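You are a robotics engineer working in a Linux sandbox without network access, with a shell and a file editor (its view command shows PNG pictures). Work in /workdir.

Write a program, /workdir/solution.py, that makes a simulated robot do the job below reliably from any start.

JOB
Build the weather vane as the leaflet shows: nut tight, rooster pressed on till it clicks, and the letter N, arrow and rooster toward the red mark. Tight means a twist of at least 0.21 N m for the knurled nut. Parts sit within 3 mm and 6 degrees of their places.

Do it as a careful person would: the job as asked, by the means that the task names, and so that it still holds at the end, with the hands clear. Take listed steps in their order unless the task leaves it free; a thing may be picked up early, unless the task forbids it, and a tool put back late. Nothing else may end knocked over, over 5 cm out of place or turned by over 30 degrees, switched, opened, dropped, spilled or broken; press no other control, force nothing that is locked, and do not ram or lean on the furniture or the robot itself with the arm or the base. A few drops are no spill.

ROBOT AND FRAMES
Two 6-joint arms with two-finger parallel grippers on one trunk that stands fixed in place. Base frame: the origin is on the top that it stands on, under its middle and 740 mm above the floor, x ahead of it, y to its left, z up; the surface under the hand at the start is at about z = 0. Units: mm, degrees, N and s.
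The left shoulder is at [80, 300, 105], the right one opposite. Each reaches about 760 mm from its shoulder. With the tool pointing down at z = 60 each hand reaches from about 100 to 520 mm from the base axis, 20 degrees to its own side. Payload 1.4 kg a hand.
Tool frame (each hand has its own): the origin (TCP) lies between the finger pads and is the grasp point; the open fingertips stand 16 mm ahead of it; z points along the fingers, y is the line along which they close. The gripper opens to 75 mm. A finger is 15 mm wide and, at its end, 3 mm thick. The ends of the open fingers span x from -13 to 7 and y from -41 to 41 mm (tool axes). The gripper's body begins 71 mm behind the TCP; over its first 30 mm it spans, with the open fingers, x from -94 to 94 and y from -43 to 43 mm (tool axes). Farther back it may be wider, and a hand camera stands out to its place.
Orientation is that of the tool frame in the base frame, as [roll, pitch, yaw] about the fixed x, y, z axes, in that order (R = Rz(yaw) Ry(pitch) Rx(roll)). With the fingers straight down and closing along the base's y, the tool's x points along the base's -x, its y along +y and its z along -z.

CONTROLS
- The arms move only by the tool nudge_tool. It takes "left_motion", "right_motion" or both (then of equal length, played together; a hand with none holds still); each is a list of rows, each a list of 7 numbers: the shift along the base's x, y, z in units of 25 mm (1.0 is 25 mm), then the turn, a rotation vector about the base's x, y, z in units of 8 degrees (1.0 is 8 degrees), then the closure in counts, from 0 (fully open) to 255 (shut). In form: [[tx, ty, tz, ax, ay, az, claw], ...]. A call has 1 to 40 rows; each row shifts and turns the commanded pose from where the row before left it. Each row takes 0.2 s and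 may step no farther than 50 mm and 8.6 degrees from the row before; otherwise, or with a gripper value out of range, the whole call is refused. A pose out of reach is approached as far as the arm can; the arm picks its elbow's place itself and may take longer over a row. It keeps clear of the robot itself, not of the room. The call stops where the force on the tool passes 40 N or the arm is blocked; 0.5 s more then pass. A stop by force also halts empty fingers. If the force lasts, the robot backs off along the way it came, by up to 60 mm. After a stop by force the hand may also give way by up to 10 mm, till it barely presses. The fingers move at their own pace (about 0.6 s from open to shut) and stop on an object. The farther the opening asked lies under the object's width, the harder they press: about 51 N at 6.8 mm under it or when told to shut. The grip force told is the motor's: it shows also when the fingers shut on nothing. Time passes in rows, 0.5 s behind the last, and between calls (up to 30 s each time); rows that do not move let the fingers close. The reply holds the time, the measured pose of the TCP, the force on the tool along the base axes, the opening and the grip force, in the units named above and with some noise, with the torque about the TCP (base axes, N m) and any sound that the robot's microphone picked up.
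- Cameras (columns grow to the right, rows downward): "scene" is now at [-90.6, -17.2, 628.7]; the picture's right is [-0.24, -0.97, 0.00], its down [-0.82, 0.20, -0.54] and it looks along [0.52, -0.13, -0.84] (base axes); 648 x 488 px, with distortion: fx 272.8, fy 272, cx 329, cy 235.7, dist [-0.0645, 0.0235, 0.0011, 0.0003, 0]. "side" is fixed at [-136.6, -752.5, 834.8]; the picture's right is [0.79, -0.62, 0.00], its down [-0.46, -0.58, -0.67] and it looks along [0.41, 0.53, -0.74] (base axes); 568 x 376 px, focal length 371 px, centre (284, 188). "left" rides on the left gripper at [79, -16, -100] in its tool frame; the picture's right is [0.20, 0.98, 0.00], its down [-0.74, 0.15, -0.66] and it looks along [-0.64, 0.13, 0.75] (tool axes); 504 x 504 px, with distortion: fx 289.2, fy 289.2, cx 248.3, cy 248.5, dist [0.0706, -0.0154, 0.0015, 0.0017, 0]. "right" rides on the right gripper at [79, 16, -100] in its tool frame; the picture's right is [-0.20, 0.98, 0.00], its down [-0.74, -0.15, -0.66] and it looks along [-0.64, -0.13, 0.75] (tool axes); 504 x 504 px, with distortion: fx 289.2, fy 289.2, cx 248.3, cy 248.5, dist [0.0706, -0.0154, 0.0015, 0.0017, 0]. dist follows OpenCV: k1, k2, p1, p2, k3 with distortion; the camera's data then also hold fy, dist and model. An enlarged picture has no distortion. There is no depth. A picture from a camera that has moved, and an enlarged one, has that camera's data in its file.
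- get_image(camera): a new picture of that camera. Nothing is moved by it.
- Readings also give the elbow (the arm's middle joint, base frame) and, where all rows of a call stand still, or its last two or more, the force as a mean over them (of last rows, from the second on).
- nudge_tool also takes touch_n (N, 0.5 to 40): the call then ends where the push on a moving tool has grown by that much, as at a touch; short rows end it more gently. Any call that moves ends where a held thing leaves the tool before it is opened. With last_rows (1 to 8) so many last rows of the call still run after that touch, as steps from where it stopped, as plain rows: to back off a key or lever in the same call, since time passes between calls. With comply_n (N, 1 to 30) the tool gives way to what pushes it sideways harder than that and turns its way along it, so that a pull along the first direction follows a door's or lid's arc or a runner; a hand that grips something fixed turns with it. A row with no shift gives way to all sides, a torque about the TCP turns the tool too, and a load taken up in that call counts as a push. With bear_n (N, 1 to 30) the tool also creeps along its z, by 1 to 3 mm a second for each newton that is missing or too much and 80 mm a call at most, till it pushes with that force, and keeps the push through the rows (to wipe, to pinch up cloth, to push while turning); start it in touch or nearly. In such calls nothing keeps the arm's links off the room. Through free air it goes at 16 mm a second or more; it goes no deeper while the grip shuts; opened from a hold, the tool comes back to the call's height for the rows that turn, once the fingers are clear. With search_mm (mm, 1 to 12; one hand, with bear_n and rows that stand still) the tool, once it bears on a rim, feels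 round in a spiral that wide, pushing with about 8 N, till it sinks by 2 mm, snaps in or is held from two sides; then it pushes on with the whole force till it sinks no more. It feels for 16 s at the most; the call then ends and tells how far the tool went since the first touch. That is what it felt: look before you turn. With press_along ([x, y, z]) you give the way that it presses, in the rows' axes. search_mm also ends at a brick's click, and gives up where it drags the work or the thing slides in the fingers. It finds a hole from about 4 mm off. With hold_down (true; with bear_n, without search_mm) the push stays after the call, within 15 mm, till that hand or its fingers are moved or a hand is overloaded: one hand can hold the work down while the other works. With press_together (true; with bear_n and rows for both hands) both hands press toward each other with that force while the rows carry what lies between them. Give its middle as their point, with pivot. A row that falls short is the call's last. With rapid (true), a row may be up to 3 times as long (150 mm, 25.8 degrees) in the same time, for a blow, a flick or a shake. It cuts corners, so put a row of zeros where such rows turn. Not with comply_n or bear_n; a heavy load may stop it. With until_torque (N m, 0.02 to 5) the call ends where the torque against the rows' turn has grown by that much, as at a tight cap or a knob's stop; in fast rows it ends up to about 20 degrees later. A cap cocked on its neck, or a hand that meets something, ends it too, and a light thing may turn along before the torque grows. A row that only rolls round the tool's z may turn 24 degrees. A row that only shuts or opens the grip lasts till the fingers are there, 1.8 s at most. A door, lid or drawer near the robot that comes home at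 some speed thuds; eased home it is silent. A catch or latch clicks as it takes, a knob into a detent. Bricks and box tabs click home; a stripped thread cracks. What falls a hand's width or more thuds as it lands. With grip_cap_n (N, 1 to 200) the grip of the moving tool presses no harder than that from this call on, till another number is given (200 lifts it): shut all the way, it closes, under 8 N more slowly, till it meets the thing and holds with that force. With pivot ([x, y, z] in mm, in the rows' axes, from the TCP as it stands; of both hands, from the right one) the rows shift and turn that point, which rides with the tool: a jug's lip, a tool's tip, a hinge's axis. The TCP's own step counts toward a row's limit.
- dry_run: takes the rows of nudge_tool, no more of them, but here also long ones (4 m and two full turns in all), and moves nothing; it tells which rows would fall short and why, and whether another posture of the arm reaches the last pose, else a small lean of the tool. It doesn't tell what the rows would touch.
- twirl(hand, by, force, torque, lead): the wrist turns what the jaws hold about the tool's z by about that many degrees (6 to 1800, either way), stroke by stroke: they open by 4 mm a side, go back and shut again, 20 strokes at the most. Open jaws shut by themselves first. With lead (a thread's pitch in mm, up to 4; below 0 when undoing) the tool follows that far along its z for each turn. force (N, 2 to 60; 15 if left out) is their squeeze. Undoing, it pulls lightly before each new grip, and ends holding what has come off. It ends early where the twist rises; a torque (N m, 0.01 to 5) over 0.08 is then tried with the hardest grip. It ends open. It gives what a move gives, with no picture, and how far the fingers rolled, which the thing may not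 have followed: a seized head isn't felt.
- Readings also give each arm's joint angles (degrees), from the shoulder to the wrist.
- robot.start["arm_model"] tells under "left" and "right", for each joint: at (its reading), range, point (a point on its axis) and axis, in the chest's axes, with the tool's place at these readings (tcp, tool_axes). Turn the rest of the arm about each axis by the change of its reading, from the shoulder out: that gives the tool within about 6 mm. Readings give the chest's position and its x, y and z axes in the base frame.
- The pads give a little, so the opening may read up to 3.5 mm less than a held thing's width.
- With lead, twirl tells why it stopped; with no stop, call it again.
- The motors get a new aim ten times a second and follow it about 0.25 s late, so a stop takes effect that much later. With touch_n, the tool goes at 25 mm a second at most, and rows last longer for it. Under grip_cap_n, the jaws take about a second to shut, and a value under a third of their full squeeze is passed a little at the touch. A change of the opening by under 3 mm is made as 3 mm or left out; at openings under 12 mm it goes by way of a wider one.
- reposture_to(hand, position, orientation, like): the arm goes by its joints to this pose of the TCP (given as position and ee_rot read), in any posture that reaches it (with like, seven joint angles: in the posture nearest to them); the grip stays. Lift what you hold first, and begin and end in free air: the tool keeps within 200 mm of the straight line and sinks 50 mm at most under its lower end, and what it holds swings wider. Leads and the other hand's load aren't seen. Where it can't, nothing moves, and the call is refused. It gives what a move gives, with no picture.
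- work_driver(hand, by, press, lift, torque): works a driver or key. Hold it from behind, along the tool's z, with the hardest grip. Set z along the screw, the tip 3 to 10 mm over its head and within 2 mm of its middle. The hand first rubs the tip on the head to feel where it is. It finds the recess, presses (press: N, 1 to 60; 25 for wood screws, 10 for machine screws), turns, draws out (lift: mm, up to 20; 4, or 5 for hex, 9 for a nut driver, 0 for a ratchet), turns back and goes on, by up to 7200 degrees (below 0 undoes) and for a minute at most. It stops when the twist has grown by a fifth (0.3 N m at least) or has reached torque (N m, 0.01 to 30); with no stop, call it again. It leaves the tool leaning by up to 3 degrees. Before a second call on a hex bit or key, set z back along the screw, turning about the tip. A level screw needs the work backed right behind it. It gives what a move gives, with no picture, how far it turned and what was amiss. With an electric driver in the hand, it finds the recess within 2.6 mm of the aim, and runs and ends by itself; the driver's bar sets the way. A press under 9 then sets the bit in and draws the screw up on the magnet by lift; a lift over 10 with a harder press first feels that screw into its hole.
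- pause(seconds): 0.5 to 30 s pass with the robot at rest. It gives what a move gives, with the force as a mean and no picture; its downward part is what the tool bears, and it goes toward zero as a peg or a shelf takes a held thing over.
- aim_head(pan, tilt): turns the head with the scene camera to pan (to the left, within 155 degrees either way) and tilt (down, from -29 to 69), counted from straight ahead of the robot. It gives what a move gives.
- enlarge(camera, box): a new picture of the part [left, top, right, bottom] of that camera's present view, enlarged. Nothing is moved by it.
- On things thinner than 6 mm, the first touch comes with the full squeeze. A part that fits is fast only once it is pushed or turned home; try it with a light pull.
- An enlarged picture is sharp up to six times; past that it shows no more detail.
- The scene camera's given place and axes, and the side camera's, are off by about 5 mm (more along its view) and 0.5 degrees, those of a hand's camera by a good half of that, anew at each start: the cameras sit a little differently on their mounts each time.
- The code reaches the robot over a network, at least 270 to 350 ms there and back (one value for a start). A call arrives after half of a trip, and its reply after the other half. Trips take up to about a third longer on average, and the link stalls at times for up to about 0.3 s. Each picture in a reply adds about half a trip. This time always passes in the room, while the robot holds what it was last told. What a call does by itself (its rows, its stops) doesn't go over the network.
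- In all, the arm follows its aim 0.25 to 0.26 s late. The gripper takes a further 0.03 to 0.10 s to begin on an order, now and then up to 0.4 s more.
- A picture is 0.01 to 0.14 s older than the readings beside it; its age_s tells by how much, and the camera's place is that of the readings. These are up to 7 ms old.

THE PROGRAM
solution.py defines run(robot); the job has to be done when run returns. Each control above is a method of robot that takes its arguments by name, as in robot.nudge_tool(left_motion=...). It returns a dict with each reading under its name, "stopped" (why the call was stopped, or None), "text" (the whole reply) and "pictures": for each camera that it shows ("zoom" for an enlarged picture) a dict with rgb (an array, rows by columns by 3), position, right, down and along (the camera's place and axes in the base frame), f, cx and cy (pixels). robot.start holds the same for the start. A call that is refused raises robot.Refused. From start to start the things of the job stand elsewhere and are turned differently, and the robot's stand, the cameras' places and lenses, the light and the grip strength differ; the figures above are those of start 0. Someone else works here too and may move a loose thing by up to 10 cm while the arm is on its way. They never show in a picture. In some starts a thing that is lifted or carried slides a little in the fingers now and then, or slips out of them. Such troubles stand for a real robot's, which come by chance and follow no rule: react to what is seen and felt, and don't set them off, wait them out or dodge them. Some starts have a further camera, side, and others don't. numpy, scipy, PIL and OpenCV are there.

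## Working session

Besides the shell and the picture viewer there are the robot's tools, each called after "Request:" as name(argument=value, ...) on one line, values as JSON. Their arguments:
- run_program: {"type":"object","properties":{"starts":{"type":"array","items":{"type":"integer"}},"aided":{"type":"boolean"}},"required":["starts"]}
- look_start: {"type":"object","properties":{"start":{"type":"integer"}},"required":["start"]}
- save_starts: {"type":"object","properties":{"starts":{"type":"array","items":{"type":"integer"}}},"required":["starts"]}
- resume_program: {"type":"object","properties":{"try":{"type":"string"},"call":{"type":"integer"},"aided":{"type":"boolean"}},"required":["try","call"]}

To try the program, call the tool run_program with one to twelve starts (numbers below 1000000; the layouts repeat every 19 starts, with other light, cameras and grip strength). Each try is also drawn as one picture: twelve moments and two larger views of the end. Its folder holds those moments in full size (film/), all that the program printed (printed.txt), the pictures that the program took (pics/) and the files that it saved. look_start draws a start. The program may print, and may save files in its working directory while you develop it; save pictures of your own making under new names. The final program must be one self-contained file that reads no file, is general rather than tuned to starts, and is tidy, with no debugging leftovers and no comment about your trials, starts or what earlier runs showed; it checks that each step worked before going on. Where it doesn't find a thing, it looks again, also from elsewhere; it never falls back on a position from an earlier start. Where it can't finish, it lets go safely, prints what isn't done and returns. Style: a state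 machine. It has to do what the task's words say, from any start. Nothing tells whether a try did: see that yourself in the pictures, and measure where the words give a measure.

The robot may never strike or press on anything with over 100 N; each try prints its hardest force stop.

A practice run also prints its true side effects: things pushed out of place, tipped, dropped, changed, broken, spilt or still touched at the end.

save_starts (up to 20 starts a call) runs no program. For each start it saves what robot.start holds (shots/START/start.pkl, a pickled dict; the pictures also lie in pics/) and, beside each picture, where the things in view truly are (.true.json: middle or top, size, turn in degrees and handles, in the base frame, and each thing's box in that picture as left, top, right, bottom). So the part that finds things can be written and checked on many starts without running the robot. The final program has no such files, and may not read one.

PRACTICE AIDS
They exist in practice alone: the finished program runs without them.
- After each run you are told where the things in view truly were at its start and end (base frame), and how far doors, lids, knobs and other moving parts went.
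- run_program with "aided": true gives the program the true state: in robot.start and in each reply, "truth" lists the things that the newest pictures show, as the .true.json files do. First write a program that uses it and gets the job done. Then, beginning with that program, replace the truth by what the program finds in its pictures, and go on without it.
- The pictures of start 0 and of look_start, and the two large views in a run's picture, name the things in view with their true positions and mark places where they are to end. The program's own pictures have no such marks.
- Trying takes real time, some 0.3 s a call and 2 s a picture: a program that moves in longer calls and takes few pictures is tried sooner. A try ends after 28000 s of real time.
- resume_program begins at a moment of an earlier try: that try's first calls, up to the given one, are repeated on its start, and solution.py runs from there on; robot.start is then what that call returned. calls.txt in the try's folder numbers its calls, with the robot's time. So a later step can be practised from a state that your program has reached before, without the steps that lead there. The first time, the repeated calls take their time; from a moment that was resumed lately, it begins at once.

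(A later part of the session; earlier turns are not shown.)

View /workdir/v/d.png

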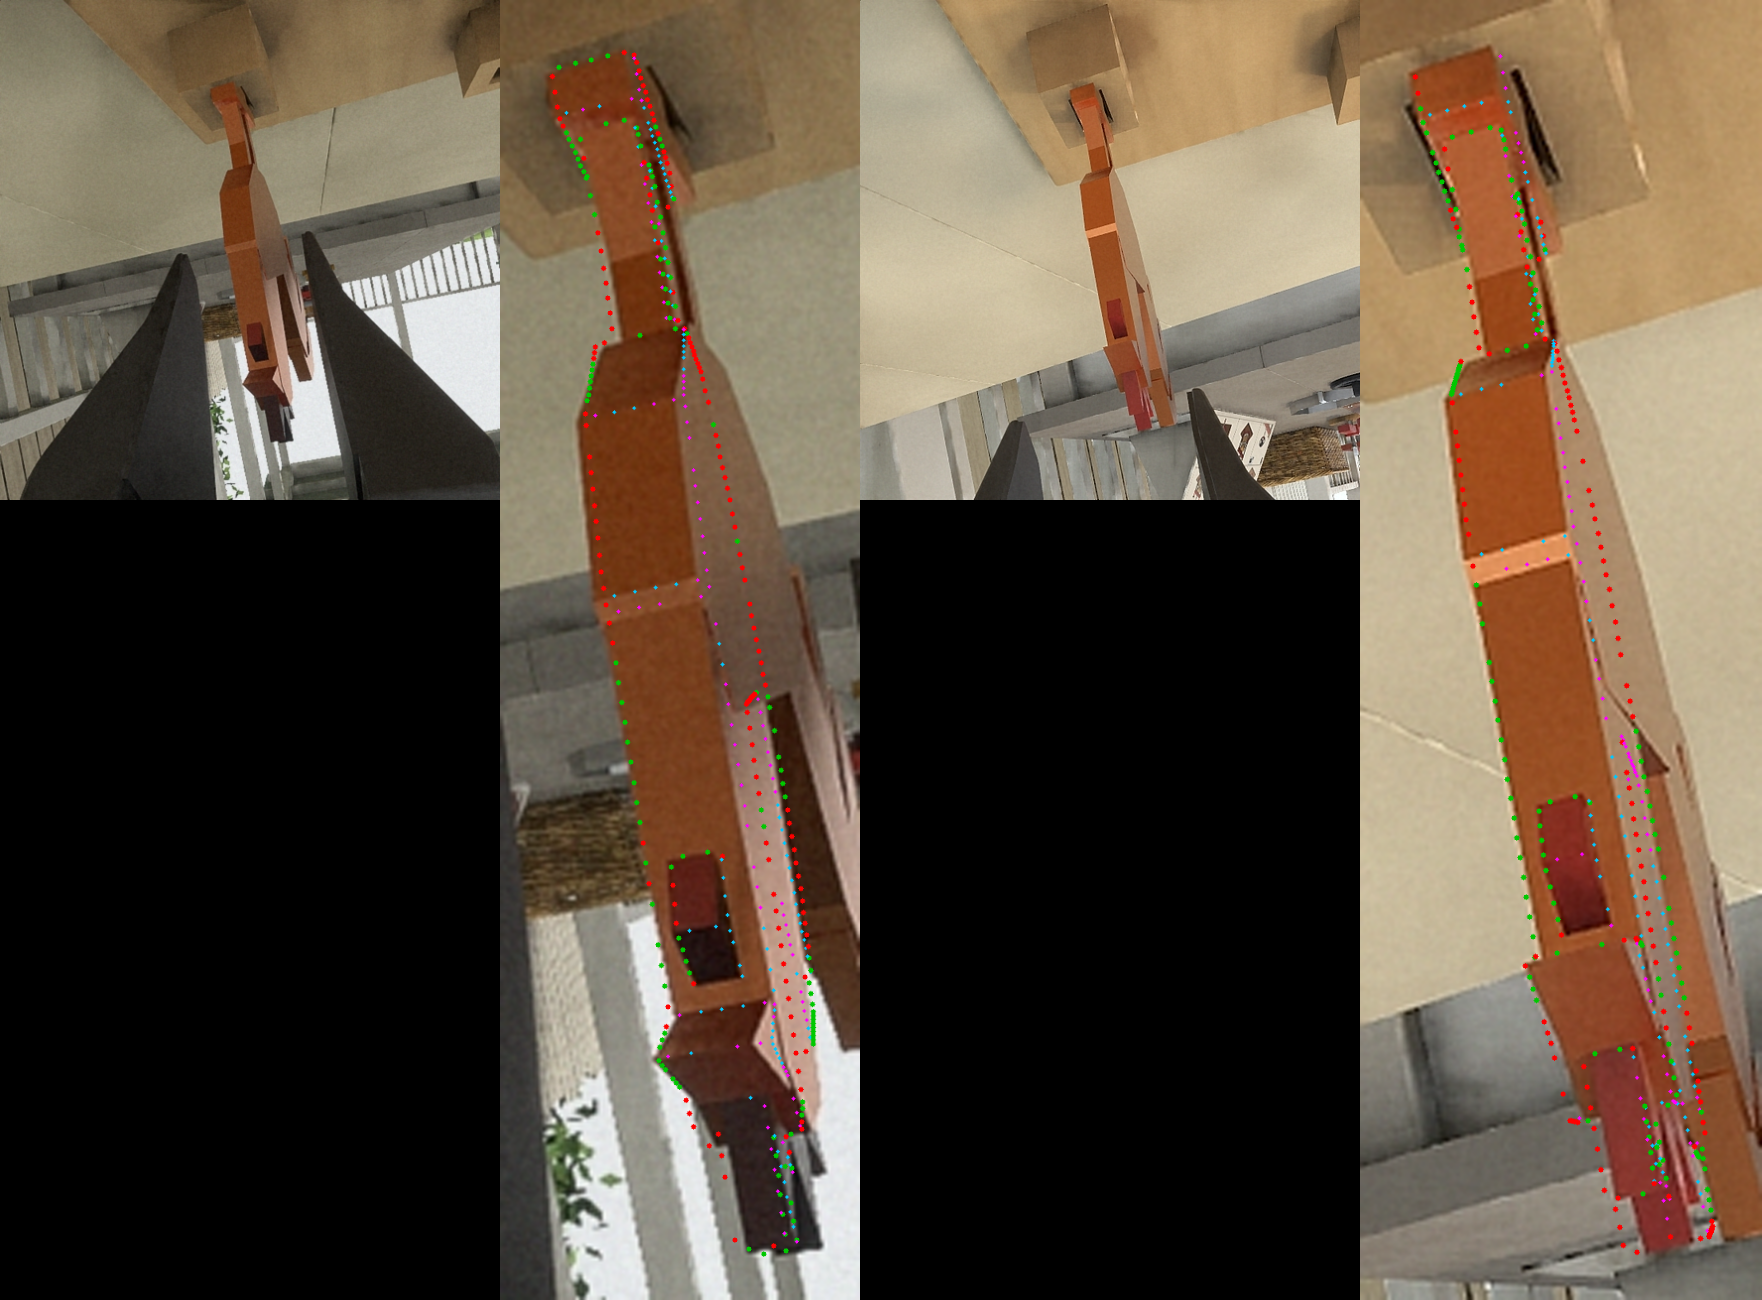

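```bash
cd /workdir && cat src/s50_rig.py src/s60_skills.py
```

```text
# ---------------------------------------------------------------- moving and looking

PLAY = {"base": 0, "holder": (0.8, 0.8, 0, 0, 0, 0.4), "mast": (0.25, 0.25, 0.1, 0.6, 0.6, 1),
        "cross": (0.3, 0.3, 0.2, 0.8, 0.8, 1.5), "arrow": (0.3, 0.3, 0.2, 0.8, 0.8, 2)}
ADRIFT = np.array([3, 3, 3, 0.8, 0.8, 1.5])  # how far from where it is expected even a thing that cannot be moved may show
LOW_THINGS = 40  # travel stays above whatever may lie unseen on the table


def claw_for(gap):
    return int(np.clip(round(255 * (1 - gap / 75)), 0, 255))


def eased(poses, mm, degrees):
    """Poses along a densely given path, one to a row, beginning and ending slowly."""
    steps = np.array([difference(b, a) for a, b in zip(poses, poses[1:])])
    along = np.r_[0, np.cumsum(np.maximum(norm(steps[:, :3]) / mm, norm(steps[:, 3:]) / degrees) + 1e-9)]
    count = 1
    while (speeds := np.minimum(np.minimum(np.arange(count) + 1, count - np.arange(count)) / 3, 1)).sum() < along[-1]:
        count += 1
    places = np.interp(np.cumsum(speeds) / speeds.sum() * along[-1], along, np.arange(len(poses)))
    return [moved(poses[k], steps[k] * (place - k)) for place, k in zip(places, np.minimum(places.astype(int), len(steps) - 1))]


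class Rig:
    """The robot together with all that is believed about it and about the things around it."""

    def __init__(self, robot):
        self.robot, self.belief, self.clicked = robot, Belief(), False
        self.things = {name: Thing(self.belief, name) for name in SHAPES}
        self.arms = {hand: Arm(self.belief, hand, robot.start) for hand in HANDS}
        self.cameras = {name: Camera(self.belief, name, robot.start["pictures"][name], self.arms.get(name))
                        for name in ("scene", *HANDS)}
        self.fence, self.random = Fence(), np.random.default_rng(0)
        for arm in self.arms.values():
            self.fence.admit(SHOULDER[arm.hand])
            self.fence.admit(arm.read[:3, 3])

    def other(self, arm):
        return self.arms[HANDS[arm.hand == "right"]]

    def note(self, reply):
        for arm in self.arms.values():
            arm.update(reply)
        self.clicked |= "snap" in reply["text"]
        return reply

    # Moves. Poses are true poses of the tool unless they are called readings.

    def play(self, arm, readings, **options):
        """Leads the arm's aim through these readings, one to a row; the reply of the last call is returned."""
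        steps = [difference(b, a) for a, b in zip([arm.aim] + readings, readings)]
        rows = [[float(value) for value in (*step[:3] / 25, *step[3:] / 8, arm.claw)] for step in steps]
        for first in range(0, len(rows), 40):
            reply = self.note(self.robot.nudge_tool(**{arm.hand + "_motion": rows[first:first + 40]}, **options))
            stopped = reply["stopped"] or "out of reach" in reply["text"] and "at the end of its reach"
            arm.aim = arm.read if stopped else readings[:first + 40][-1]
            if arm.load and not arm.holding():
                raise Trouble(f"the {arm.load.name} slipped out of the fingers")
            if stopped and (options or not reply["stopped"] and norm(difference(readings[-1], arm.read)) < 8):
                break
            if stopped:
                raise Trouble(f"the {arm.hand} arm stopped: {stopped}")
        return reply

    def push(self, arm, *poses, mm=15, degrees=5, **options):
        """Moves the aim straight from pose to pose, whether or not the soft arm can follow."""
        return self.play(arm, eased([arm.aim] + [arm.reading_for(where) for where in poses], mm, degrees), **options)

    def glide(self, arm, *poses, **options):
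        """Moves a tool that is in free air straight from pose to pose, making up for what it trails its aim."""
        arm.aim = arm.read
        return self.push(arm, *poses, **options)

    def relax(self, arm):
        """Takes back what the aim has been pushed beyond the tool."""
        self.play(arm, eased([arm.aim, arm.read], 8, 3))

    def settle(self, arm, where, mm=1.0, tries=4):
        """Corrects for sag and friction until the tool rests at the pose."""
        wound = np.zeros(6)
        for _ in range(tries):
            off = difference(arm.reading_for(where), arm.read)
            if norm(off[:3]) < mm and norm(off[3:]) < 0.7 * mm:
                break
            if "out of reach" in self.glide(arm, where)["text"] and norm(difference(where, arm.pose())[:3]) > 2.5:
                raise Trouble(f"the {arm.hand} arm does not reach")
            wound += difference(arm.aim, arm.read)
            if norm(wound[:3]) > 10 or dot(arm.force, unit(off[:3])) < -15:
                arm.aim = moved(arm.read, wound)
                raise Trouble(f"something is in the way of the {arm.hand} hand")

    def solids(self, *without):
        return [solid for thing in self.things.values() if thing not in without for solid in thing.solids()] + [self.fence]

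    def space(self, arm, gap=None, postures=()):
        """The room for this arm's travel, with what it holds; the other arm is going to take the postures."""
        load = as_balls(carry(arm.load.relative(), arm.load.shape.hull(10)), 3) if arm.load else np.zeros((0, 4))
        return Space(arm.hand, round(arm.gap if gap is None else gap), self.solids(arm.load),
                     [self.other(arm).true_joints(), *postures], load, LOW_THINGS)

    def travel(self, arm, where, gap=None, stop_short=False):
        """Takes the tool clear of everything to a pose, or only to the start of the last, straight stretch.

        The fingers take the new gap only after the hand has backed out into the open.
        """
        space, speed = self.space(arm, gap), (42, 8) if not arm.load else (15, 4) if arm.load.shape.round else (28, 6)
        out, before = self.space(arm).way_out(arm, arm.pose(), space), space.way_out(arm, where, space)
        ends = backward(arm.hand, np.array([out, before]))
        way = space.route(*ends, 22) or space.route(*ends, 12)
        if way is None:
            raise Trouble(f"there is no clear way for the {arm.hand} arm")
        if norm(difference(out, arm.pose())) > 3:
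            self.glide(arm, out, mm=20)
        corners, readings = [arm.joints] + [arm.joints_for(forward(arm.hand, joints)) for joints in way], []
        for a, b in zip(corners, corners[1:]):
            postures = np.linspace(a, b, int(np.abs(b - a).max() / 3) + 2)
            readings += eased([forward(arm.hand, joints) for joints in postures], *speed)
        if not stop_short:
            readings += eased([readings[-1], arm.reading_for(where)], 20, 5)
        arm.aim, arm.claw = arm.read, arm.claw if gap is None else claw_for(gap)
        self.play(arm, readings)

    def grip(self, arm, gap, **options):
        arm.claw = claw_for(gap)
        return self.play(arm, [arm.aim], **options)

    # Looks.

    def picture(self, camera, points=None, margin=10):
        """A new picture, enlarged around the points if there are any."""
        if points is None:
            view = View(self.robot.get_image(camera=camera.name)["pictures"][camera.name])
        else:
            view = View(self.robot.enlarge(camera=camera.name, box=camera.box(points, margin))["pictures"]["zoom"])
        if camera.arm:
            camera.arm.set_read(view.given @ inverse(camera.mount))
        else:
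            camera.mount = view.given
        for arm in self.arms.values():
            if arm is camera.arm or arm.load:
                arm.refresh()
        return view

    def faces(self, *without):
        """All that can hide a thing from a camera."""
        return np.vstack([arm.faces() for arm in self.arms.values() if arm not in without]
                         + [carry(thing.pose(), thing.shape.faces) for thing in self.things.values()
                            if thing not in without and thing.known() and thing.name not in TALL])

    def in_view(self, camera, thing):
        """Whether a good part of a thing should show in a camera's picture."""
        eye, pixels = inverse(camera.pose()), camera.pixels(thing.points())
        inside = ((pixels > 10) & (pixels < camera.size - 10)).all(1)
        return (inside & ~hidden(carry(eye, thing.points()), carry(eye, self.faces(thing)))).mean() > 0.4

    def match(self, camera, view, thing, doubt=0):
        """Lays a thing on a picture, allowing that it has moved by the doubt (mm and degrees, in its parent's axes)."""
        expected, covariance = self.belief.expect(lambda: inverse(camera.pose()) @ thing.pose())
        covariance += model_noise(expected)
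        eye = inverse(camera.pose())
        root = np.kron(np.eye(2), (eye @ thing.parent.pose() if thing.parent else eye)[:3, :3]) * doubt
        match = Match(view, thing.shape, expected, covariance + root @ root.T, carry(eye, self.faces(thing)))
        match.surprise = match.distance(covariance)
        return match

    def observe(self, camera, view, thing, doubt=None, least=0.55):
        """Learns a thing's pose from a picture, where it is expected or else within the doubt; tells whether it was seen.

        A thing that cannot have moved is believed to be off its place only if it shows plainly there.
        """
        match, movable, widened = self.match(camera, view, thing), doubt is not None and doubt is not ADRIFT, False
        if doubt is not None and match.count and (match.found < 0.8 or match.surprise > 4):
            wider = self.match(camera, view, thing, doubt)
            gain = wider.found * min(wider.count / match.count / 0.85, 1) - match.credit()
            if gain > (-0.01 if match.surprise > 4 else max(0.08, 16 / match.count)) and (movable or wider.plain()):
                match, widened = wider, True
        thing.evidence += (match.credit() - 0.5) * match.count
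        if match.credit() < (0.63 if isinstance(thing.parent, Arm) else least) or match.count < 25:
            return False
        if widened and movable:
            self.belief.loosen(thing.name, doubt, thing.anchor[:3, :3].T)
        elif match.surprise > 3.5:
            if not (movable or match.plain()):
                return False
            times = min(match.surprise / 3.5, 2)
            self.belief.loosen((camera.name, "drift" if camera.arm else "mount"), np.multiply(Arm.DRIFT, times))
            self.unsettle(thing, times)
        self.belief.learn(lambda: inverse(camera.pose()) @ thing.pose(), match.pose, match.information, match.pull,
                          model_noise(match.pose))
        return True

    def unsettle(self, thing, times=1):
        """A thing has been touched: it, and all that bears it, may have shifted within its play."""
        for bearer in thing.bearers():
            self.belief.loosen(bearer.name, np.multiply(PLAY.get(bearer.name, (0.3, 0.3, 0.2, 0.7, 0.7, 1)), times))

    def calibrate_camera(self, arm):
        """Finds how a hand's camera sits on its mount from the fingers in its picture."""
        camera, fingers = self.cameras[arm.hand], finger_shape(arm.gap)
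        view = self.picture(camera, carry(arm.pose(), fingers.hull()), 12)
        match = Match(view, fingers, *self.belief.expect(lambda: inverse(camera.seat())), np.zeros((0, 3, 3)))
        if match.found > 0.5:
            self.belief.learn(lambda: inverse(camera.seat()), match.pose, match.information, match.pull,
                              np.diag(np.square([0.2, 0.6, 0.8, 0.5, 0.5, 0.3])))
        return match.found > 0.5


# ---------------------------------------------------------------- picking and placing

SLID = np.array([2.5, 0.5, 2.5, 1.5, 4, 1.5])  # how far a thing may slide between the fingers, in the tool's axes
NUDGED = np.array([4, 4, 0.5, 1, 1, 4])
ASKEW = np.array([1, 1, 4, 3, 3, 5])
SWUNG = np.array([0, 0, 0, 0, 0, 12])
LOOSE = {"arrow": SWUNG, "holder": NUDGED}
WEIGHTS = {"mast": 2.3}  # N


def borne(rig, host):
    return [thing for thing in rig.things.values() if thing.parent is host]


def around(rig, host, thing, doubt):
    """The doubts with which to look at a thing and, before it, at its host, at what bears that and at what else that bears."""
    if isinstance(host, Thing):
        others = host.bearers()[-2:] + borne(rig, host)
    else:
        others = [] if host else grounds_at(rig, thing.points())
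    doubts = {other: LOOSE.get(other.name, ADRIFT if other is host else None) for other in others if other is not thing}
    return {**doubts, thing: doubt}


def reach_for(rig, thing, leg):
    """Brings the open fingers round a part, looking on the way, since it may have been moved."""
    arm, camera, (symmetry, skew) = leg.arm, rig.cameras[leg.arm.hand], leg.side
    tool, opening = spin(skew) @ leg.hold.tool, leg.hold.opening + 1.5 * abs(skew)
    thing.pass_to(thing.parent, symmetry)
    planned, in_hand = thing.pose(), isinstance(thing.parent, Arm)
    doubt = SLID if in_hand else NUDGED + TIPPY.get(thing.name, 0)

    def look_again():
        if thing not in look(rig, camera, around(rig, thing.parent, thing, doubt), thing.points(), 20):
            thing.lost = not in_hand
            raise Trouble(f"the {thing.name} is not where it was")
        if norm(thing.pose()[:3, 3] - planned[:3, 3]) > 15:
            raise Trouble(f"the {thing.name} has moved")

    rig.travel(arm, planned @ tool @ STANDOFF, opening, stop_short=True)
    if not rig.in_view(camera, thing):
        for _ in views_of(rig, arm, thing.points(), (0, 25, 220)):
            look_again()
        rig.travel(arm, thing.pose() @ tool @ STANDOFF, opening)
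    for stages in ((50, 24), (0,)):
        if rig.in_view(camera, thing):
            look_again()
        way = np.array(approach(thing.pose() @ tool))
        if Space(arm.hand, round(opening), rig.solids(thing)).clearance(backward(arm.hand, way), tips=0).min() < 0:
            raise Trouble(f"there is no room to take the {thing.name} like this")
        rig.glide(arm, *[thing.pose() @ tool @ shift(z=-back) for back in stages], mm=12)
    rig.settle(arm, thing.pose() @ tool, 1.4)
    if leg.hold.further:
        rig.play(arm, eased([arm.aim, arm.aim @ shift(z=leg.hold.further)], 3, 3))


def take(rig, thing, leg):
    """Shuts the fingers, which centre and square the part, and lifts it free or has the other hand let go of it."""
    arm, hold = leg.arm, leg.hold
    rig.grip(arm, 0, grip_cap_n=200)
    if abs(arm.gap - hold.width + 1.2) > 3.3:
        rig.grip(arm, hold.opening)
        raise Trouble(f"the fingers missed the {thing.name}")
    parent, anchor = thing.parent, thing.relative()
    if isinstance(parent, Thing):
        rig.unsettle(parent)
    thing.pass_to(arm, spin(leg.side[1]))
    arm.load, arm.grasp = thing, arm.gap
    squared = 0 if thing.shape.sphere else 1
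    rig.belief.loosen(thing.name, (0.7, 3, 0.7, 1 + 2 * squared, 1.5, 1 + 2 * squared), thing.anchor[:3, :3].T)
    rig.belief.learn(lambda: thing.relative() @ hold.tool, np.eye(4), np.diag([0, 2, 0, 2 * squared, 0, 2 * squared]))
    if isinstance(parent, Arm):
        withdraw(rig, parent, 16, 50)
    elif not draw_up(rig, arm, thing.entry + 16, WEIGHTS.get(thing.name, 0.5)):
        arm.load = None
        thing.put(parent, anchor, ON_TABLE / 4, thing.entry)
        rig.grip(arm, hold.opening)
        raise Trouble(f"the {thing.name} is stuck")


def withdraw(rig, arm, spare=13, back=35):
    """Opens the fingers a little and takes them straight back."""
    arm.load = None
    rig.grip(arm, arm.gap + spare)
    rig.glide(arm, arm.pose() @ shift(z=-back), mm=10)


def draw_up(rig, arm, height, weight):
    """Lifts the held part straight up; the joints' aims lead for its weight, since a sagging wrist wedges it in its slot."""
    start, point = arm.read, arm.load.relative()[:3, 3]
    joints = backward(arm.hand, np.array([shift(z=rise) @ start for rise in np.r_[0, np.arange(0, height, 3), height]]))
    for pull in (weight, weight + 2.5):
        way = [forward(arm.hand, q - give(arm.hand, q, point) * pull) for q in joints]
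        rig.play(arm, way[:2] + eased(way[1:], 8, 3))
        if norm(arm.read[:3, 3] - start[:3, 3] - height * UP) < 7.5 + 2 * (pull - weight):
            return True
        rig.play(arm, eased([way[-1], way[0], start], 8, 3))
    return False


def side_view(rig, arm, points, postures=(), angle=90):
    """Sends the other hand, or else the head, to see the points at this angle to this hand's line of sight."""
    best = bearing_of(points.mean(0) - rig.cameras[arm.hand].pose()[:3, 3]) + angle
    options = grid(range(-180, 180, 15), (20, 32, 44, 55, 65), (170, 220, 280, 350, 430))
    costs = 2.5 * np.sin((options[:, 0] - best) * DEG) ** 2 + np.abs(options[:, 1] - 48) / 40 + options[:, 2] / 200
    return go_to_see(rig, rig.other(arm), points, options, costs, postures) or head_on(rig, points.mean(0))


def look_at_load(rig, arm):
    """Finds how the part lies in the fingers, where it may have slid; false if it should show and does not."""
    def others():
        yield head_on(rig, arm.load.pose()[:3, 3])
        yield side_view(rig, arm, arm.load.points())

    own = rig.cameras[arm.hand]
    if look(rig, own, {arm.load: SLID}, margin=12) or not rig.in_view(own, arm.load):
        return True
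    return any(look(rig, camera, {arm.load: 3 * SLID}, margin=36) for camera in itertools.chain([own], others()))


def at_fingertips(leg):
    """Whether a round part has slid so far that the fingers no longer reach round it."""
    return leg.arm.load.shape.round and norm((leg.arm.load.relative() @ leg.hold.tool)[:3, 3]) > 8


def put_down(rig, arm):
    """Lowers a part until it or the hand touches something, and lets go of it."""
    lowest = min(arm.load.points()[:, 2].min(), arm.pose()[2, 3] - 10)
    rig.glide(arm, shift(z=-max(lowest, 0) - 3) @ arm.pose(), mm=3, touch_n=8)
    rig.relax(arm)
    arm.load.forget()
    withdraw(rig, arm)


def goal_of(leg, rise, aside=(0, 0)):
    """The tool's pose when the held part is this far above its seat."""
    return leg.berth.pose() @ spin(leg.turn) @ shift(*aside, rise) @ leg.berth.rest @ inverse(leg.arm.load.relative())


def offset(leg):
    """Where the held part is, counted from its seat."""
    return carry(inverse(leg.berth.pose() @ spin(leg.turn)), leg.arm.load.pose()[:3, 3]) - leg.berth.rest[:3, 3]


def glance(rig, leg, camera, wide=1):
    """One look at the held part together with what it goes on; returns what was seen."""
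    thing = leg.arm.load
    points = carry(thing.pose(), np.vstack([circle(15, -35), circle(15, 40)]))
    return set(look(rig, camera, around(rig, leg.berth.host, thing, SLID * wide), points, 20 * wide))


def watch(rig, leg):
    """The cameras that see the held part go in: one from the side, and the hand's own.

    Where the hand's own shows nothing but the part, the other hand first looks in its stead.
    """
    arm, berth, own = leg.arm, leg.berth, rig.cameras[leg.arm.hand]
    points = carry(berth.pose(), circle(12, berth.mouth()) + np.arange(-2, 6)[:, None] * UP * 3)
    low = goal_of(leg, berth.shortfall(leg.hold))
    postures = backward(arm.hand, np.array([low, low @ STANDOFF]))
    if glance(rig, leg, own) <= {arm.load}:
        glance(rig, leg, side_view(rig, arm, points, postures, 0))
    return [side_view(rig, arm, points, postures), own]


def inspect(rig, leg, cameras):
    """Looks at the held part together with what it goes on, and more widely if either fails to show.

    The mast, which cannot have been moved, may be hidden or show only by what sits on it.
    """
    thing, host = leg.arm.load, leg.berth.host
    seen, marks, missed = set(), {host, *borne(rig, host)} if leg.berth.threaded() else {host}, False
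    for wide in (1, 3):
        for camera in cameras if wide == 1 else cameras + [head_on(rig, thing.pose()[:3, 3])]:
            shown = glance(rig, leg, camera, wide)
            missed |= thing not in shown and rig.in_view(camera, thing)
            seen |= shown
        if thing in seen and seen & marks and not missed:
            return
    for needed in [thing] if leg.berth.threaded() else [thing, host]:
        if needed not in seen:
            raise Trouble(f"the {needed.name} is not to be seen")


def near_side(leg):
    """An offset toward the wrist: the chamfer on that side steers the soft arm, whereas the one beyond would lock it."""
    wrist = links(leg.arm.hand, leg.arm.true_joints())[2][0]
    return 2.0 * unit(carry(inverse(leg.berth.pose() @ spin(leg.turn)), wrist) - leg.berth.entry * UP)[:2]


def line_up(rig, leg, cameras, rise, aside):
    """Brings the held part down to this height over its seat, step by step, until it is seen to be in line."""
    arm = leg.arm
    for _ in range(6):
        inspect(rig, leg, cameras)
        at, off = offset(leg), difference(goal_of(leg, rise, aside), arm.pose())
        if norm(at[:2] - aside) < 1.2 and abs(at[2] - rise) < 2.5 and norm(off[3:]) < 1.5:
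            break
        if arm.room(goal := goal_of(leg, rise + 3 * (norm(at[:2] - aside) > 3), aside)) < -5:
            raise Trouble(f"the {arm.hand} arm cannot hold the {arm.load.name} in line")
        rig.settle(arm, goal, tries=3)


def lower(rig, leg, aside=np.zeros(2)):
    """Takes the part down as far as the hand can go, or until it touches; the offset ends once it is in."""
    rises = np.linspace(offset(leg)[2], leg.berth.shortfall(leg.hold) - 2, 9)[1:]
    shares = np.clip((rises - leg.berth.entry + 12) / 6, 0, 1)
    rig.push(leg.arm, *[goal_of(leg, rise, aside * share) for rise, share in zip(rises, shares)], mm=5, touch_n=15)
    if leg.berth.host:
        rig.unsettle(leg.berth.host)


def lift_clear(rig, arm, berth, above=HOVER):
    """Lifts the held part straight up if it is in or on the berth."""
    at = arm.load.pose()[:3, 3] - berth.place()[:3, 3]
    if norm(at[:2]) < 25 and at[2] < berth.entry + above - 2:
        rig.glide(arm, *[shift(z=rise) @ arm.pose() for rise in np.linspace(0, berth.entry + above - at[2], 5)], mm=8)


def let_go(rig, leg):
    rig.relax(leg.arm)
    leg.berth.receive(leg.arm.load, leg.turn)
    withdraw(rig, leg.arm)


def confirm(rig, thing, cameras):
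    """Whether a part is seen where it has been put: by these cameras, or else from other places."""
    def others():
        yield head_on(rig, thing.pose()[:3, 3])
        for arm in rig.arms.values():
            park(rig, rig.other(arm))
            yield from views_of(rig, arm, thing.points(), (-40, 35, 200), (40, 35, 200))

    doubt = ASKEW + LOOSE.get(thing.name, 0) if thing.parent else NUDGED + TIPPY.get(thing.name, 0)
    doubts, thing.evidence = around(rig, thing.parent, thing, doubt), 0
    return any(thing in look(rig, camera, doubts, thing.points(), 20, 0.6) and thing.evidence > 0
               for camera in itertools.chain(cameras, others()))
```

```bash
cd /workdir && cat src/s65_turn.py src/s35_belief.py
```

```text
# ---------------------------------------------------------------- tightening the nut

NUT_SEAT, NUT_PITCH = 135.7, 1.25
NUT_HOLDS = holds("nut", heights(9), [0], range(14, 54, 4), [12], 30.7, 14, 30)
TIGHT = 0.38  # N m beyond the arm's friction


def heading_on_base(rig, thing):
    return heading(inverse(rig.things["base"].pose()) @ thing.pose())


def plan_strokes(rig):
    """The arm, the hold and the ends of the longest arc through which a hand can turn the nut."""
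    mast, turns = rig.things["mast"], np.arange(0, 360, 5)
    solids = rig.solids(mast, rig.things["nut"], rig.things["small ball"])
    best, most = None, 0
    for arm, hold in itertools.product(rig.arms.values(), NUT_HOLDS):
        low, high = (about(mast.pose() @ shift(z=z), turns, hold.tool) for z in (NUT_SEAT, NUT_SEAT + 8))
        clear = Space(arm.hand, round(hold.opening), solids).clearance(backward(arm.hand, low))
        good = (np.minimum(arm.room(low), arm.room(high)) > 5) & (clear > 8)
        length = -5
        for k in range(2 * len(turns)):
            length = length + 5 if good[k % len(turns)] else -5
            if length >= 40 and (worth := min(length, 130) - 40 * hold.cost) > most:
                spare = max(length - 110, 0) / 2
                best, most = (arm, hold, 5 * k - spare, 5 * k - length + spare), worth
    if best is None:
        raise Trouble("no hand can turn the nut")
    return best


class Wrench:
    """A hand that turns the nut clockwise, stroke by stroke, from the first angle to the last."""

    def __init__(self, rig):
        self.rig, self.nut, self.mast = rig, rig.things["nut"], rig.things["mast"]
        self.arm, self.hold, self.first, self.last = plan_strokes(rig)
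        self.friction = [0.05]

    def height(self):
        return self.nut.relative()[2, 3]

    def arc(self, *angles):
        return about(self.mast.pose() @ shift(z=self.height()), np.linspace(angles[0], angles[-1], 16), self.hold.tool)

    def angle(self):
        middle = (self.first + self.last) / 2
        return middle + wrap(heading(inverse(self.mast.pose()) @ self.arm.pose() @ inverse(self.hold.tool)) - middle)

    def look(self):
        self.rig.unsettle(self.mast)
        self.nut.put(self.mast, shift(z=self.height()), (0.4, 0.4, 1.5, 1, 1, 1), MAST_TIP - NUT_SEAT)
        doubts = {self.mast: None, self.rig.things["small ball"]: None, self.nut: ASKEW}
        return self.nut in look(self.rig, self.rig.cameras[self.arm.hand], doubts, self.nut.points(), 30)

    def come(self):
        middle = (self.first + self.last) / 2
        park(self.rig, self.rig.other(self.arm))
        self.rig.travel(self.arm, self.arc(middle)[0] @ shift(z=-35), self.hold.opening)
        if not self.look():
            self.nut.lost = True
            raise Trouble("the nut is not to be seen on the mast")
        self.rig.glide(self.arm, self.arc(middle)[0], mm=10)

    def open_at(self, angle):
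        self.rig.grip(self.arm, self.hold.opening)
        self.rig.glide(self.arm, *self.arc(self.angle(), angle), mm=30, degrees=8)

    def shut(self, force):
        self.rig.grip(self.arm, 0, grip_cap_n=force)
        if abs(self.arm.gap - self.hold.width + 1) > 4:
            self.rig.grip(self.arm, self.hold.opening)
            raise Trouble("the fingers missed the nut")

    def stroke(self, sink):
        """One light stroke that bears down a little; tells whether the nut resisted."""
        self.shut(30)
        poses = [shift(z=-sink * min(k / 5, 1)) @ where for k, where in enumerate(self.arc(self.first, self.last))]
        stopped = self.rig.push(self.arm, *poses, degrees=7, until_torque=0.15)["stopped"]
        self.nut.anchor = shift(z=NUT_PITCH * (self.angle() - self.first) / 360) @ self.nut.anchor
        if not stopped:
            self.friction.append(self.arm.torque[2])
        return bool(stopped)

    def pull(self):
        """Turns on in small steps with the hardest grip; returns the greatest twist that the nut took."""
        self.rig.settle(self.arm, self.arc(self.first)[0], 1)
        self.shut(200)
        friction, most = max(np.median(self.friction), 0), 0
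        for angle in np.arange(self.first - 3, self.last, -3):
            self.rig.play(self.arm, [self.arm.reading_for(self.arc(angle)[0])] * 3)
            most = max(most, self.arm.torque[2] - friction)
            if most > TIGHT or self.arm.torque[2] - friction < most - 0.12:
                break
        self.rig.relax(self.arm)
        return most

    def square_up(self):
        """Eases the whole vane back through the play of the mast in its socket, until the cross lies square to the base."""
        rig, cross = self.rig, self.rig.things["cross"]
        doubts = {self.mast.parent: None, cross: SWUNG / 3, **dict.fromkeys(borne(rig, cross))}
        for _ in range(4):
            rig.belief.loosen("mast", SWUNG / 4)
            for camera in (head_on(rig, cross.pose()[:3, 3]), rig.cameras[self.arm.hand]):
                look(rig, camera, doubts)
            if abs(off := heading_on_base(rig, cross)) < 0.7:
                return
            rig.settle(self.arm, self.arc(self.angle())[0])
            self.shut(30)
            rig.push(self.arm, *self.arc(self.angle(), self.angle() - np.clip(off, -6, 6)), degrees=1)
            self.mast.anchor = self.mast.anchor @ spin(-off)
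            rig.grip(self.arm, self.hold.opening)

    def leave(self):
        self.rig.glide(self.arm, self.arm.pose() @ shift(z=-35), mm=10)


def tighten(rig):
    wrench, pulls = Wrench(rig), [0]
    wrench.come()
    resisted = False
    for turned in np.arange(0, 12 * 360, wrench.first - wrench.last):
        wrench.open_at(wrench.first)
        if resisted or turned % 500 < wrench.first - wrench.last:
            wrench.look()
        if resisted and wrench.height() < NUT_SEAT + 1.8:
            pulls.append(wrench.pull())
        else:
            resisted = wrench.stroke(2.5 if wrench.height() > PARTS["nut"].seat[2, 3] - 1 else 0.8)
        if tight := max(pulls) > (TIGHT if len(pulls) < 4 else 0.27):
            break
    wrench.open_at((wrench.first + wrench.last) / 2)
    wrench.square_up()
    wrench.leave()
    if not tight:
        raise Trouble("the nut does not come tight")


# ---------------------------------------------------------------- pressing the rooster on and turning the arrow

def press(rig, arm):
    """Presses the held part straight down, ever harder, until it clicks; the joints' aims lead so that it stays upright."""
    start, force = backward(arm.hand, arm.aim), 0
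    lead = give(arm.hand, start, arm.load.relative()[:3, 3])
    while not rig.clicked and force < 30 and joint_room(arm.hand, start + lead * force) > -3:
        rig.play(arm, [forward(arm.hand, start + lead * (force + more)) for more in (0.75, 1.5, 1.5, 1.5)])
        force += 1.5


@functools.lru_cache
def prods(way):
    """Tool poses, in the arrow's frame, at which the shut fingertips touch one of its fins to turn it this way (1 or -1)."""
    solids = SHAPES["arrow"].solids + [solid.at(PARTS["rooster"].seat) for solid in SHAPES["rooster"].solids]
    balls, found = hand_balls("right", 0), []
    for x, slant, tilt in grid((-88, 102), range(-90, 91, 30), (25, 35, 45, 57, 70)):
        tool = tool_pose((x, 0, 21), 90 * way * np.sign(x) + slant, tilt) @ shift(z=-14)
        tools = about(np.eye(4), -way * np.arange(0, 12, 0.2), tool)
        centres = place_balls(tools[:, :3, 3], tools[:, :3, :3], balls)[..., :3]
        apart = np.min([solid.distance(centres) for solid in solids], 0) - balls[:, 3]
        touch = np.argmax(apart.min(1) > 0)
        if touch and apart[touch, balls[:, 2] < -40].min() > 6:
            found.append(tools[touch])
    return np.array(found)


def plan_swing(rig, angle):
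    """The arm and the tool poses of the push that turns the arrow farthest toward this angle."""
    arrow, way = rig.things["arrow"], np.sign(angle)
    turning = [thing for thing in rig.things.values() if arrow in thing.bearers()]
    angles = np.r_[-12 * way, -6 * way, np.linspace(0, angle, int(abs(angle) / 6) + 2)]
    where, still = arrow.pose(), rig.solids(*turning)
    rooms = [still + [solid.at(where @ spin(turn) @ inverse(where)) for thing in turning for solid in thing.solids()]
             for turn in angles[2:]]
    poses = about(where, angles, prods(way)[:, None])
    best, most = (None, None), 0
    for arm in rig.arms.values():
        slack = np.minimum.accumulate(arm.room(poses), 1)[:, 2:]
        bounds = np.where(slack > 4, np.abs(angles[2:]) + np.minimum(slack, 20), 0)
        for k in np.argsort(-bounds.max(1)):
            if bounds[k].max() <= most:
                break
            joints, clear = backward(arm.hand, poses[k]), np.inf
            for n in np.flatnonzero(bounds[k]):
                clear = min(clear, Space(arm.hand, 0, still).clearance(joints[n + 2])[0],
                            3 * Space(arm.hand, 0, rooms[n]).clearance(joints[n])[0])
                if clear < 12:
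                    break
                if n and (worth := bounds[k, n] - max(30 - clear, 0)) > most:
                    best, most = (arm, poses[k, :n + 3]), worth
    return best


def swing(rig, wanted, slack):
    """Turns the arrow on its pin until its heading on the base is the wanted one."""
    arrow = rig.things["arrow"]
    for _ in range(10):
        off = wrap(wanted - heading_on_base(rig, arrow))
        if abs(off) < slack:
            return
        arm, poses = plan_swing(rig, off)
        if arm is None:
            arm, poses = plan_swing(rig, off - 360 * np.sign(off))
        if arm is None:
            raise Trouble("no hand reaches the arrow")
        park(rig, rig.other(arm))
        tools = inverse(arrow.pose()) @ poses
        rig.travel(arm, poses[0], 0)
        look(rig, rig.cameras[arm.hand], around(rig, arrow.parent, arrow, SWUNG), arrow.points())
        before = arrow.pose()
        rig.settle(arm, before @ tools[1], 1)
        rig.push(arm, *before @ tools[2:], mm=6, degrees=3.5)
        turned = heading(inverse(before) @ arm.pose() @ inverse(tools[2]))
        arrow.put(arrow.parent, arrow.relative() @ spin(turned), (0.5, 0.5, 0.3, 1, 1, 4), arrow.entry)
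        rig.unsettle(arrow.parent)
        rig.glide(arm, about(arrow.pose(), [-10 * np.sign(turned)], inverse(arrow.pose()) @ arm.pose())[0], mm=10)
        if not confirm(rig, arrow, [rig.cameras[arm.hand]]):
            raise Trouble("the arrow is not to be seen on the mast")
    raise Trouble("the arrow does not stay at its heading")


# ---------------------------------------------------------------- what is believed about the robot and the things

class Belief:
    """Jointly Gaussian knowledge of named groups of six numbers (mm and degrees)."""

    def __init__(self):
        self.mean, self.covariance, self.places, self.used = np.zeros(0), np.zeros((0, 0)), {}, set()

    def __getitem__(self, name):
        self.used.add(name)
        return self.mean[self.places[name]]

    def fade(self, name, share, spread):
        """Keeps only a share of what is known about a group; the rest is drawn anew with this spread."""
        if name not in self.places:
            self.places[name] = slice(len(self.mean), len(self.mean) + 6)
            self.mean, self.covariance = np.pad(self.mean, (0, 6)), np.pad(self.covariance, (0, 6))
        place = self.places[name]
        self.mean[place] *= share
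        self.covariance[place] *= share
        self.covariance[:, place] *= share
        self.loosen(name, np.multiply(spread, np.sqrt(1 - share ** 2)))

    def loosen(self, name, spread, axes=np.eye(3)):
        """Adds this spread, along and about the given axes, to a group."""
        root = np.kron(np.eye(2), axes) * spread
        self.covariance[self.places[name], self.places[name]] += root @ root.T

    def slopes(self, function):
        """The pose that the function gives, and how it changes with each number."""
        self.used = set()
        value, slopes = function(), np.zeros((6, len(self.mean)))
        for k in [k for name in self.used for k in range(len(self.mean))[self.places[name]]]:
            self.mean[k] += 1e-3
            other = function()
            self.mean[k] -= 1e-3
            turn = other[:3, :3] @ value[:3, :3].T
            slopes[:, k] = np.r_[other[:3, 3] - value[:3, 3], turn[[2, 0, 1], [1, 2, 0]] / DEG] * 1e3
        return value, slopes

    def expect(self, function):
        value, slopes = self.slopes(function)
        return value, slopes @ self.covariance @ slopes.T

    def redefine(self, name, slopes):
        """The group now stands for the deviation of another quantity, which has these slopes."""
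        change = np.eye(len(self.mean))
        change[self.places[name]] = slopes
        self.covariance = change @ self.covariance @ change.T
        self.mean[self.places[name]] = 0

    def learn(self, function, seen, information, pull=np.zeros(6), noise=np.zeros((6, 6))):
        """Takes in that the function's pose was seen at this pose, with this information and remaining pull."""
        before = self.mean.copy()
        for _ in range(4):
            value, slopes = self.slopes(function)
            off = difference(value, seen) + slopes @ (before - self.mean)
            link = self.covariance @ slopes.T
            gain = link @ np.linalg.inv(np.eye(6) + information @ (slopes @ link + noise))
            step = before + gain @ (pull - information @ off) - self.mean
            self.mean += step
            if np.abs(step).max() < 0.7:
                break
        self.covariance -= gain @ information @ link.T
        self.covariance = (self.covariance + self.covariance.T) / 2


ON_TABLE = np.array([8, 8, 0.2, 0.15, 0.15, 4])


class Thing:
    """A thing whose pose is believed relative to its parent: the table (None), another thing or an arm."""

    def __init__(self, belief, name):
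        self.belief, self.name, self.shape = belief, name, SHAPES[name]
        self.evidence = 0  # edge points that pictures have shown, less those that they have failed to show
        self.forget()

    def put(self, parent, anchor, spread, entry=0):
        """The thing is at the anchor, give or take the spread in its parent's axes, and comes free when lifted by entry."""
        self.parent, self.anchor, self.entry, self.lost = parent, anchor, entry, False
        self.belief.fade(self.name, 0, 0)
        self.belief.loosen(self.name, spread, anchor[:3, :3].T)

    def forget(self):
        self.put(None, shift(z=-2000), ON_TABLE)
        self.lost, self.hint = True, 0

    def suspect(self, where, hint):
        """A lost thing is kept where most speaks for it, so that the arms avoid that place and look at it."""
        if hint > self.hint:
            self.anchor, self.hint = where, hint

    def known(self):
        return not any(bearer.lost for bearer in self.bearers())

    def relative(self):
        return self.anchor @ twist(self.belief[self.name])

    def pose(self):
        return self.parent.pose() @ self.relative() if self.parent else self.relative()

    def pass_to(self, parent, symmetry=np.eye(4)):
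        """Changes the parent, or the choice among frames in which the thing looks the same, and keeps what is known."""
        def relative():
            return (inverse(parent.pose()) @ self.pose() if parent else self.pose()) @ symmetry

        anchor = relative()
        self.belief.redefine(self.name, self.belief.slopes(lambda: inverse(anchor) @ relative())[1])
        self.parent, self.anchor = parent, anchor

    def bearers(self):
        """The things that this one rests on, from below, and then itself."""
        return (self.parent.bearers() if isinstance(self.parent, Thing) else []) + [self]

    def points(self):
        return carry(self.pose(), self.shape.hull())

    def solids(self):
        where = self.pose()
        return [solid.at(where) for solid in self.shape.solids]


class Arm:
    """An arm's readings, and the errors that lie between them and where its tool and camera truly are."""
    DRIFT = (1.2, 1.2, 1.2, 0.25, 0.25, 0.25)

    def __init__(self, belief, hand, reply):
        self.belief, self.hand, self.claw = belief, hand, 0
        self.load, self.grasp = None, 0  # what the hand holds, and the gap at which it took it
        self.update(reply)
        self.looked, self.aim = self.joints, self.read
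        for name, spread in (("joints", (1.5, 1.5, 1.5, 2, 2.5, 2.5)), ("foot", (2, 2, 2, 0.5, 0.5, 0.5)),
                             ("flange", (2.5, 2.5, 4, 0.3, 0.3, 0.3)), ("drift", self.DRIFT)):
            belief.fade((hand, name), 0, spread)

    def update(self, reply):
        roll, pitch, yaw = reply[self.hand + "_ee_rot"]
        self.set_read(pose(rz(yaw) @ ry(pitch) @ rx(roll), reply[self.hand + "_position"]))
        self.gap = reply[self.hand + "_finger_gap"]
        self.force = np.array(reply.get(self.hand + "_mean force") or reply[self.hand + "_contact_force"], float)
        self.torque = np.array(reply[self.hand + "_torque"], float)

    def holding(self):
        return self.gap > max(self.grasp - 6, 2)

    def set_read(self, read):
        self.read, self.joints = read, backward(self.hand, read)

    def memory(self, joints):
        """How much of the error found at the last look still holds at these joint angles."""
        return np.exp(-(norm(joints - self.looked) / 45) ** 2)

    def refresh(self):
        """Before a look: the error that no model explains has changed with the posture."""
        if norm(self.joints - self.looked) > 0.3:
            self.belief.fade((self.hand, "drift"), 0.98 * self.memory(self.joints), self.DRIFT)
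            self.looked = self.joints

    def _ends(self, joints):
        foot = shift(*SHOULDER[self.hand])
        return (foot @ twist(self.belief[self.hand, "foot"]) @ inverse(foot),
                twist(self.belief[self.hand, "flange"] + self.belief[self.hand, "drift"] * self.memory(joints)))

    def pose(self):
        foot, flange = self._ends(self.joints)
        return foot @ forward(self.hand, self.joints + self.belief[self.hand, "joints"]) @ flange

    def joints_for(self, where):
        """The joint readings at which the tool truly has this pose."""
        joints = self.looked
        for _ in range(2):
            foot, flange = self._ends(joints)
            joints = backward(self.hand, inverse(foot) @ where @ inverse(flange)) - self.belief[self.hand, "joints"]
        return joints

    def room(self, poses):
        """Degrees left to the nearest joint limit, for many poses of the tool."""
        foot, flange = self._ends(self.joints)
        joints = backward(self.hand, inverse(foot) @ poses @ inverse(flange))
        return joint_room(self.hand, joints - self.belief[self.hand, "joints"])

    def reading_for(self, where):
        return forward(self.hand, self.joints_for(where))

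    def true_joints(self):
        return backward(self.hand, self.pose())

    def faces(self):
        frames = [pose(rot, at) for at, rot in links(self.hand, self.true_joints())]
        return np.vstack([carry(frame, faces) for frame, faces in zip(frames, (*ARM_FACES, hand_faces(self.hand, self.gap)))])


class Camera:
    """The scene camera, or one that rides on an arm."""

    def __init__(self, belief, name, picture, arm=None):
        self.belief, self.name, self.arm = belief, name, arm
        view = View(picture)
        self.mount = inverse(arm.read) @ view.given if arm else view.given
        self.size, self.distortion = view.size, np.array(picture.get("dist", np.zeros(5)), float)
        self.matrix = np.r_[np.c_[np.diag(view.focal), view.centre], [(0, 0, 1)]]
        belief.fade((name, "mount"), 0, (2.7, 2.7, 5, 0.5, 0.5, 0.5) if arm else (5, 5, 9, 0.5, 0.5, 0.5))

    def seat(self):
        return self.mount @ twist(self.belief[self.name, "mount"])

    def pose(self):
        return self.arm.pose() @ self.seat() if self.arm else self.seat()

    def pixels(self, points):
        """Where points appear in the full, distorted picture."""
        seen = carry(inverse(self.pose()), points)
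        rays = np.c_[np.clip(seen[:, :2] / np.maximum(seen[:, 2:], 1), -1.5, 1.5), np.ones(len(seen))]
        return cv2.projectPoints(rays, np.zeros(3), np.zeros(3), self.matrix, self.distortion)[0][:, 0]

    def box(self, points, margin):
        """The part of the picture that holds these points with a margin (mm) around them."""
        pixels = np.clip(self.pixels(points), 0, self.size)
        low, high = pixels.min(0), pixels.max(0)
        spare = 2 * margin * self.matrix[0, 0] / norm(np.mean(points, 0) - self.pose()[:3, 3])
        size = np.clip(((high - low + spare) / self.size).max(), 1 / 6, 1) * self.size
        corner = np.clip((low + high - size) / 2, 0, self.size - size)
        return [float(value) for value in (*corner, *(corner + size))]
```

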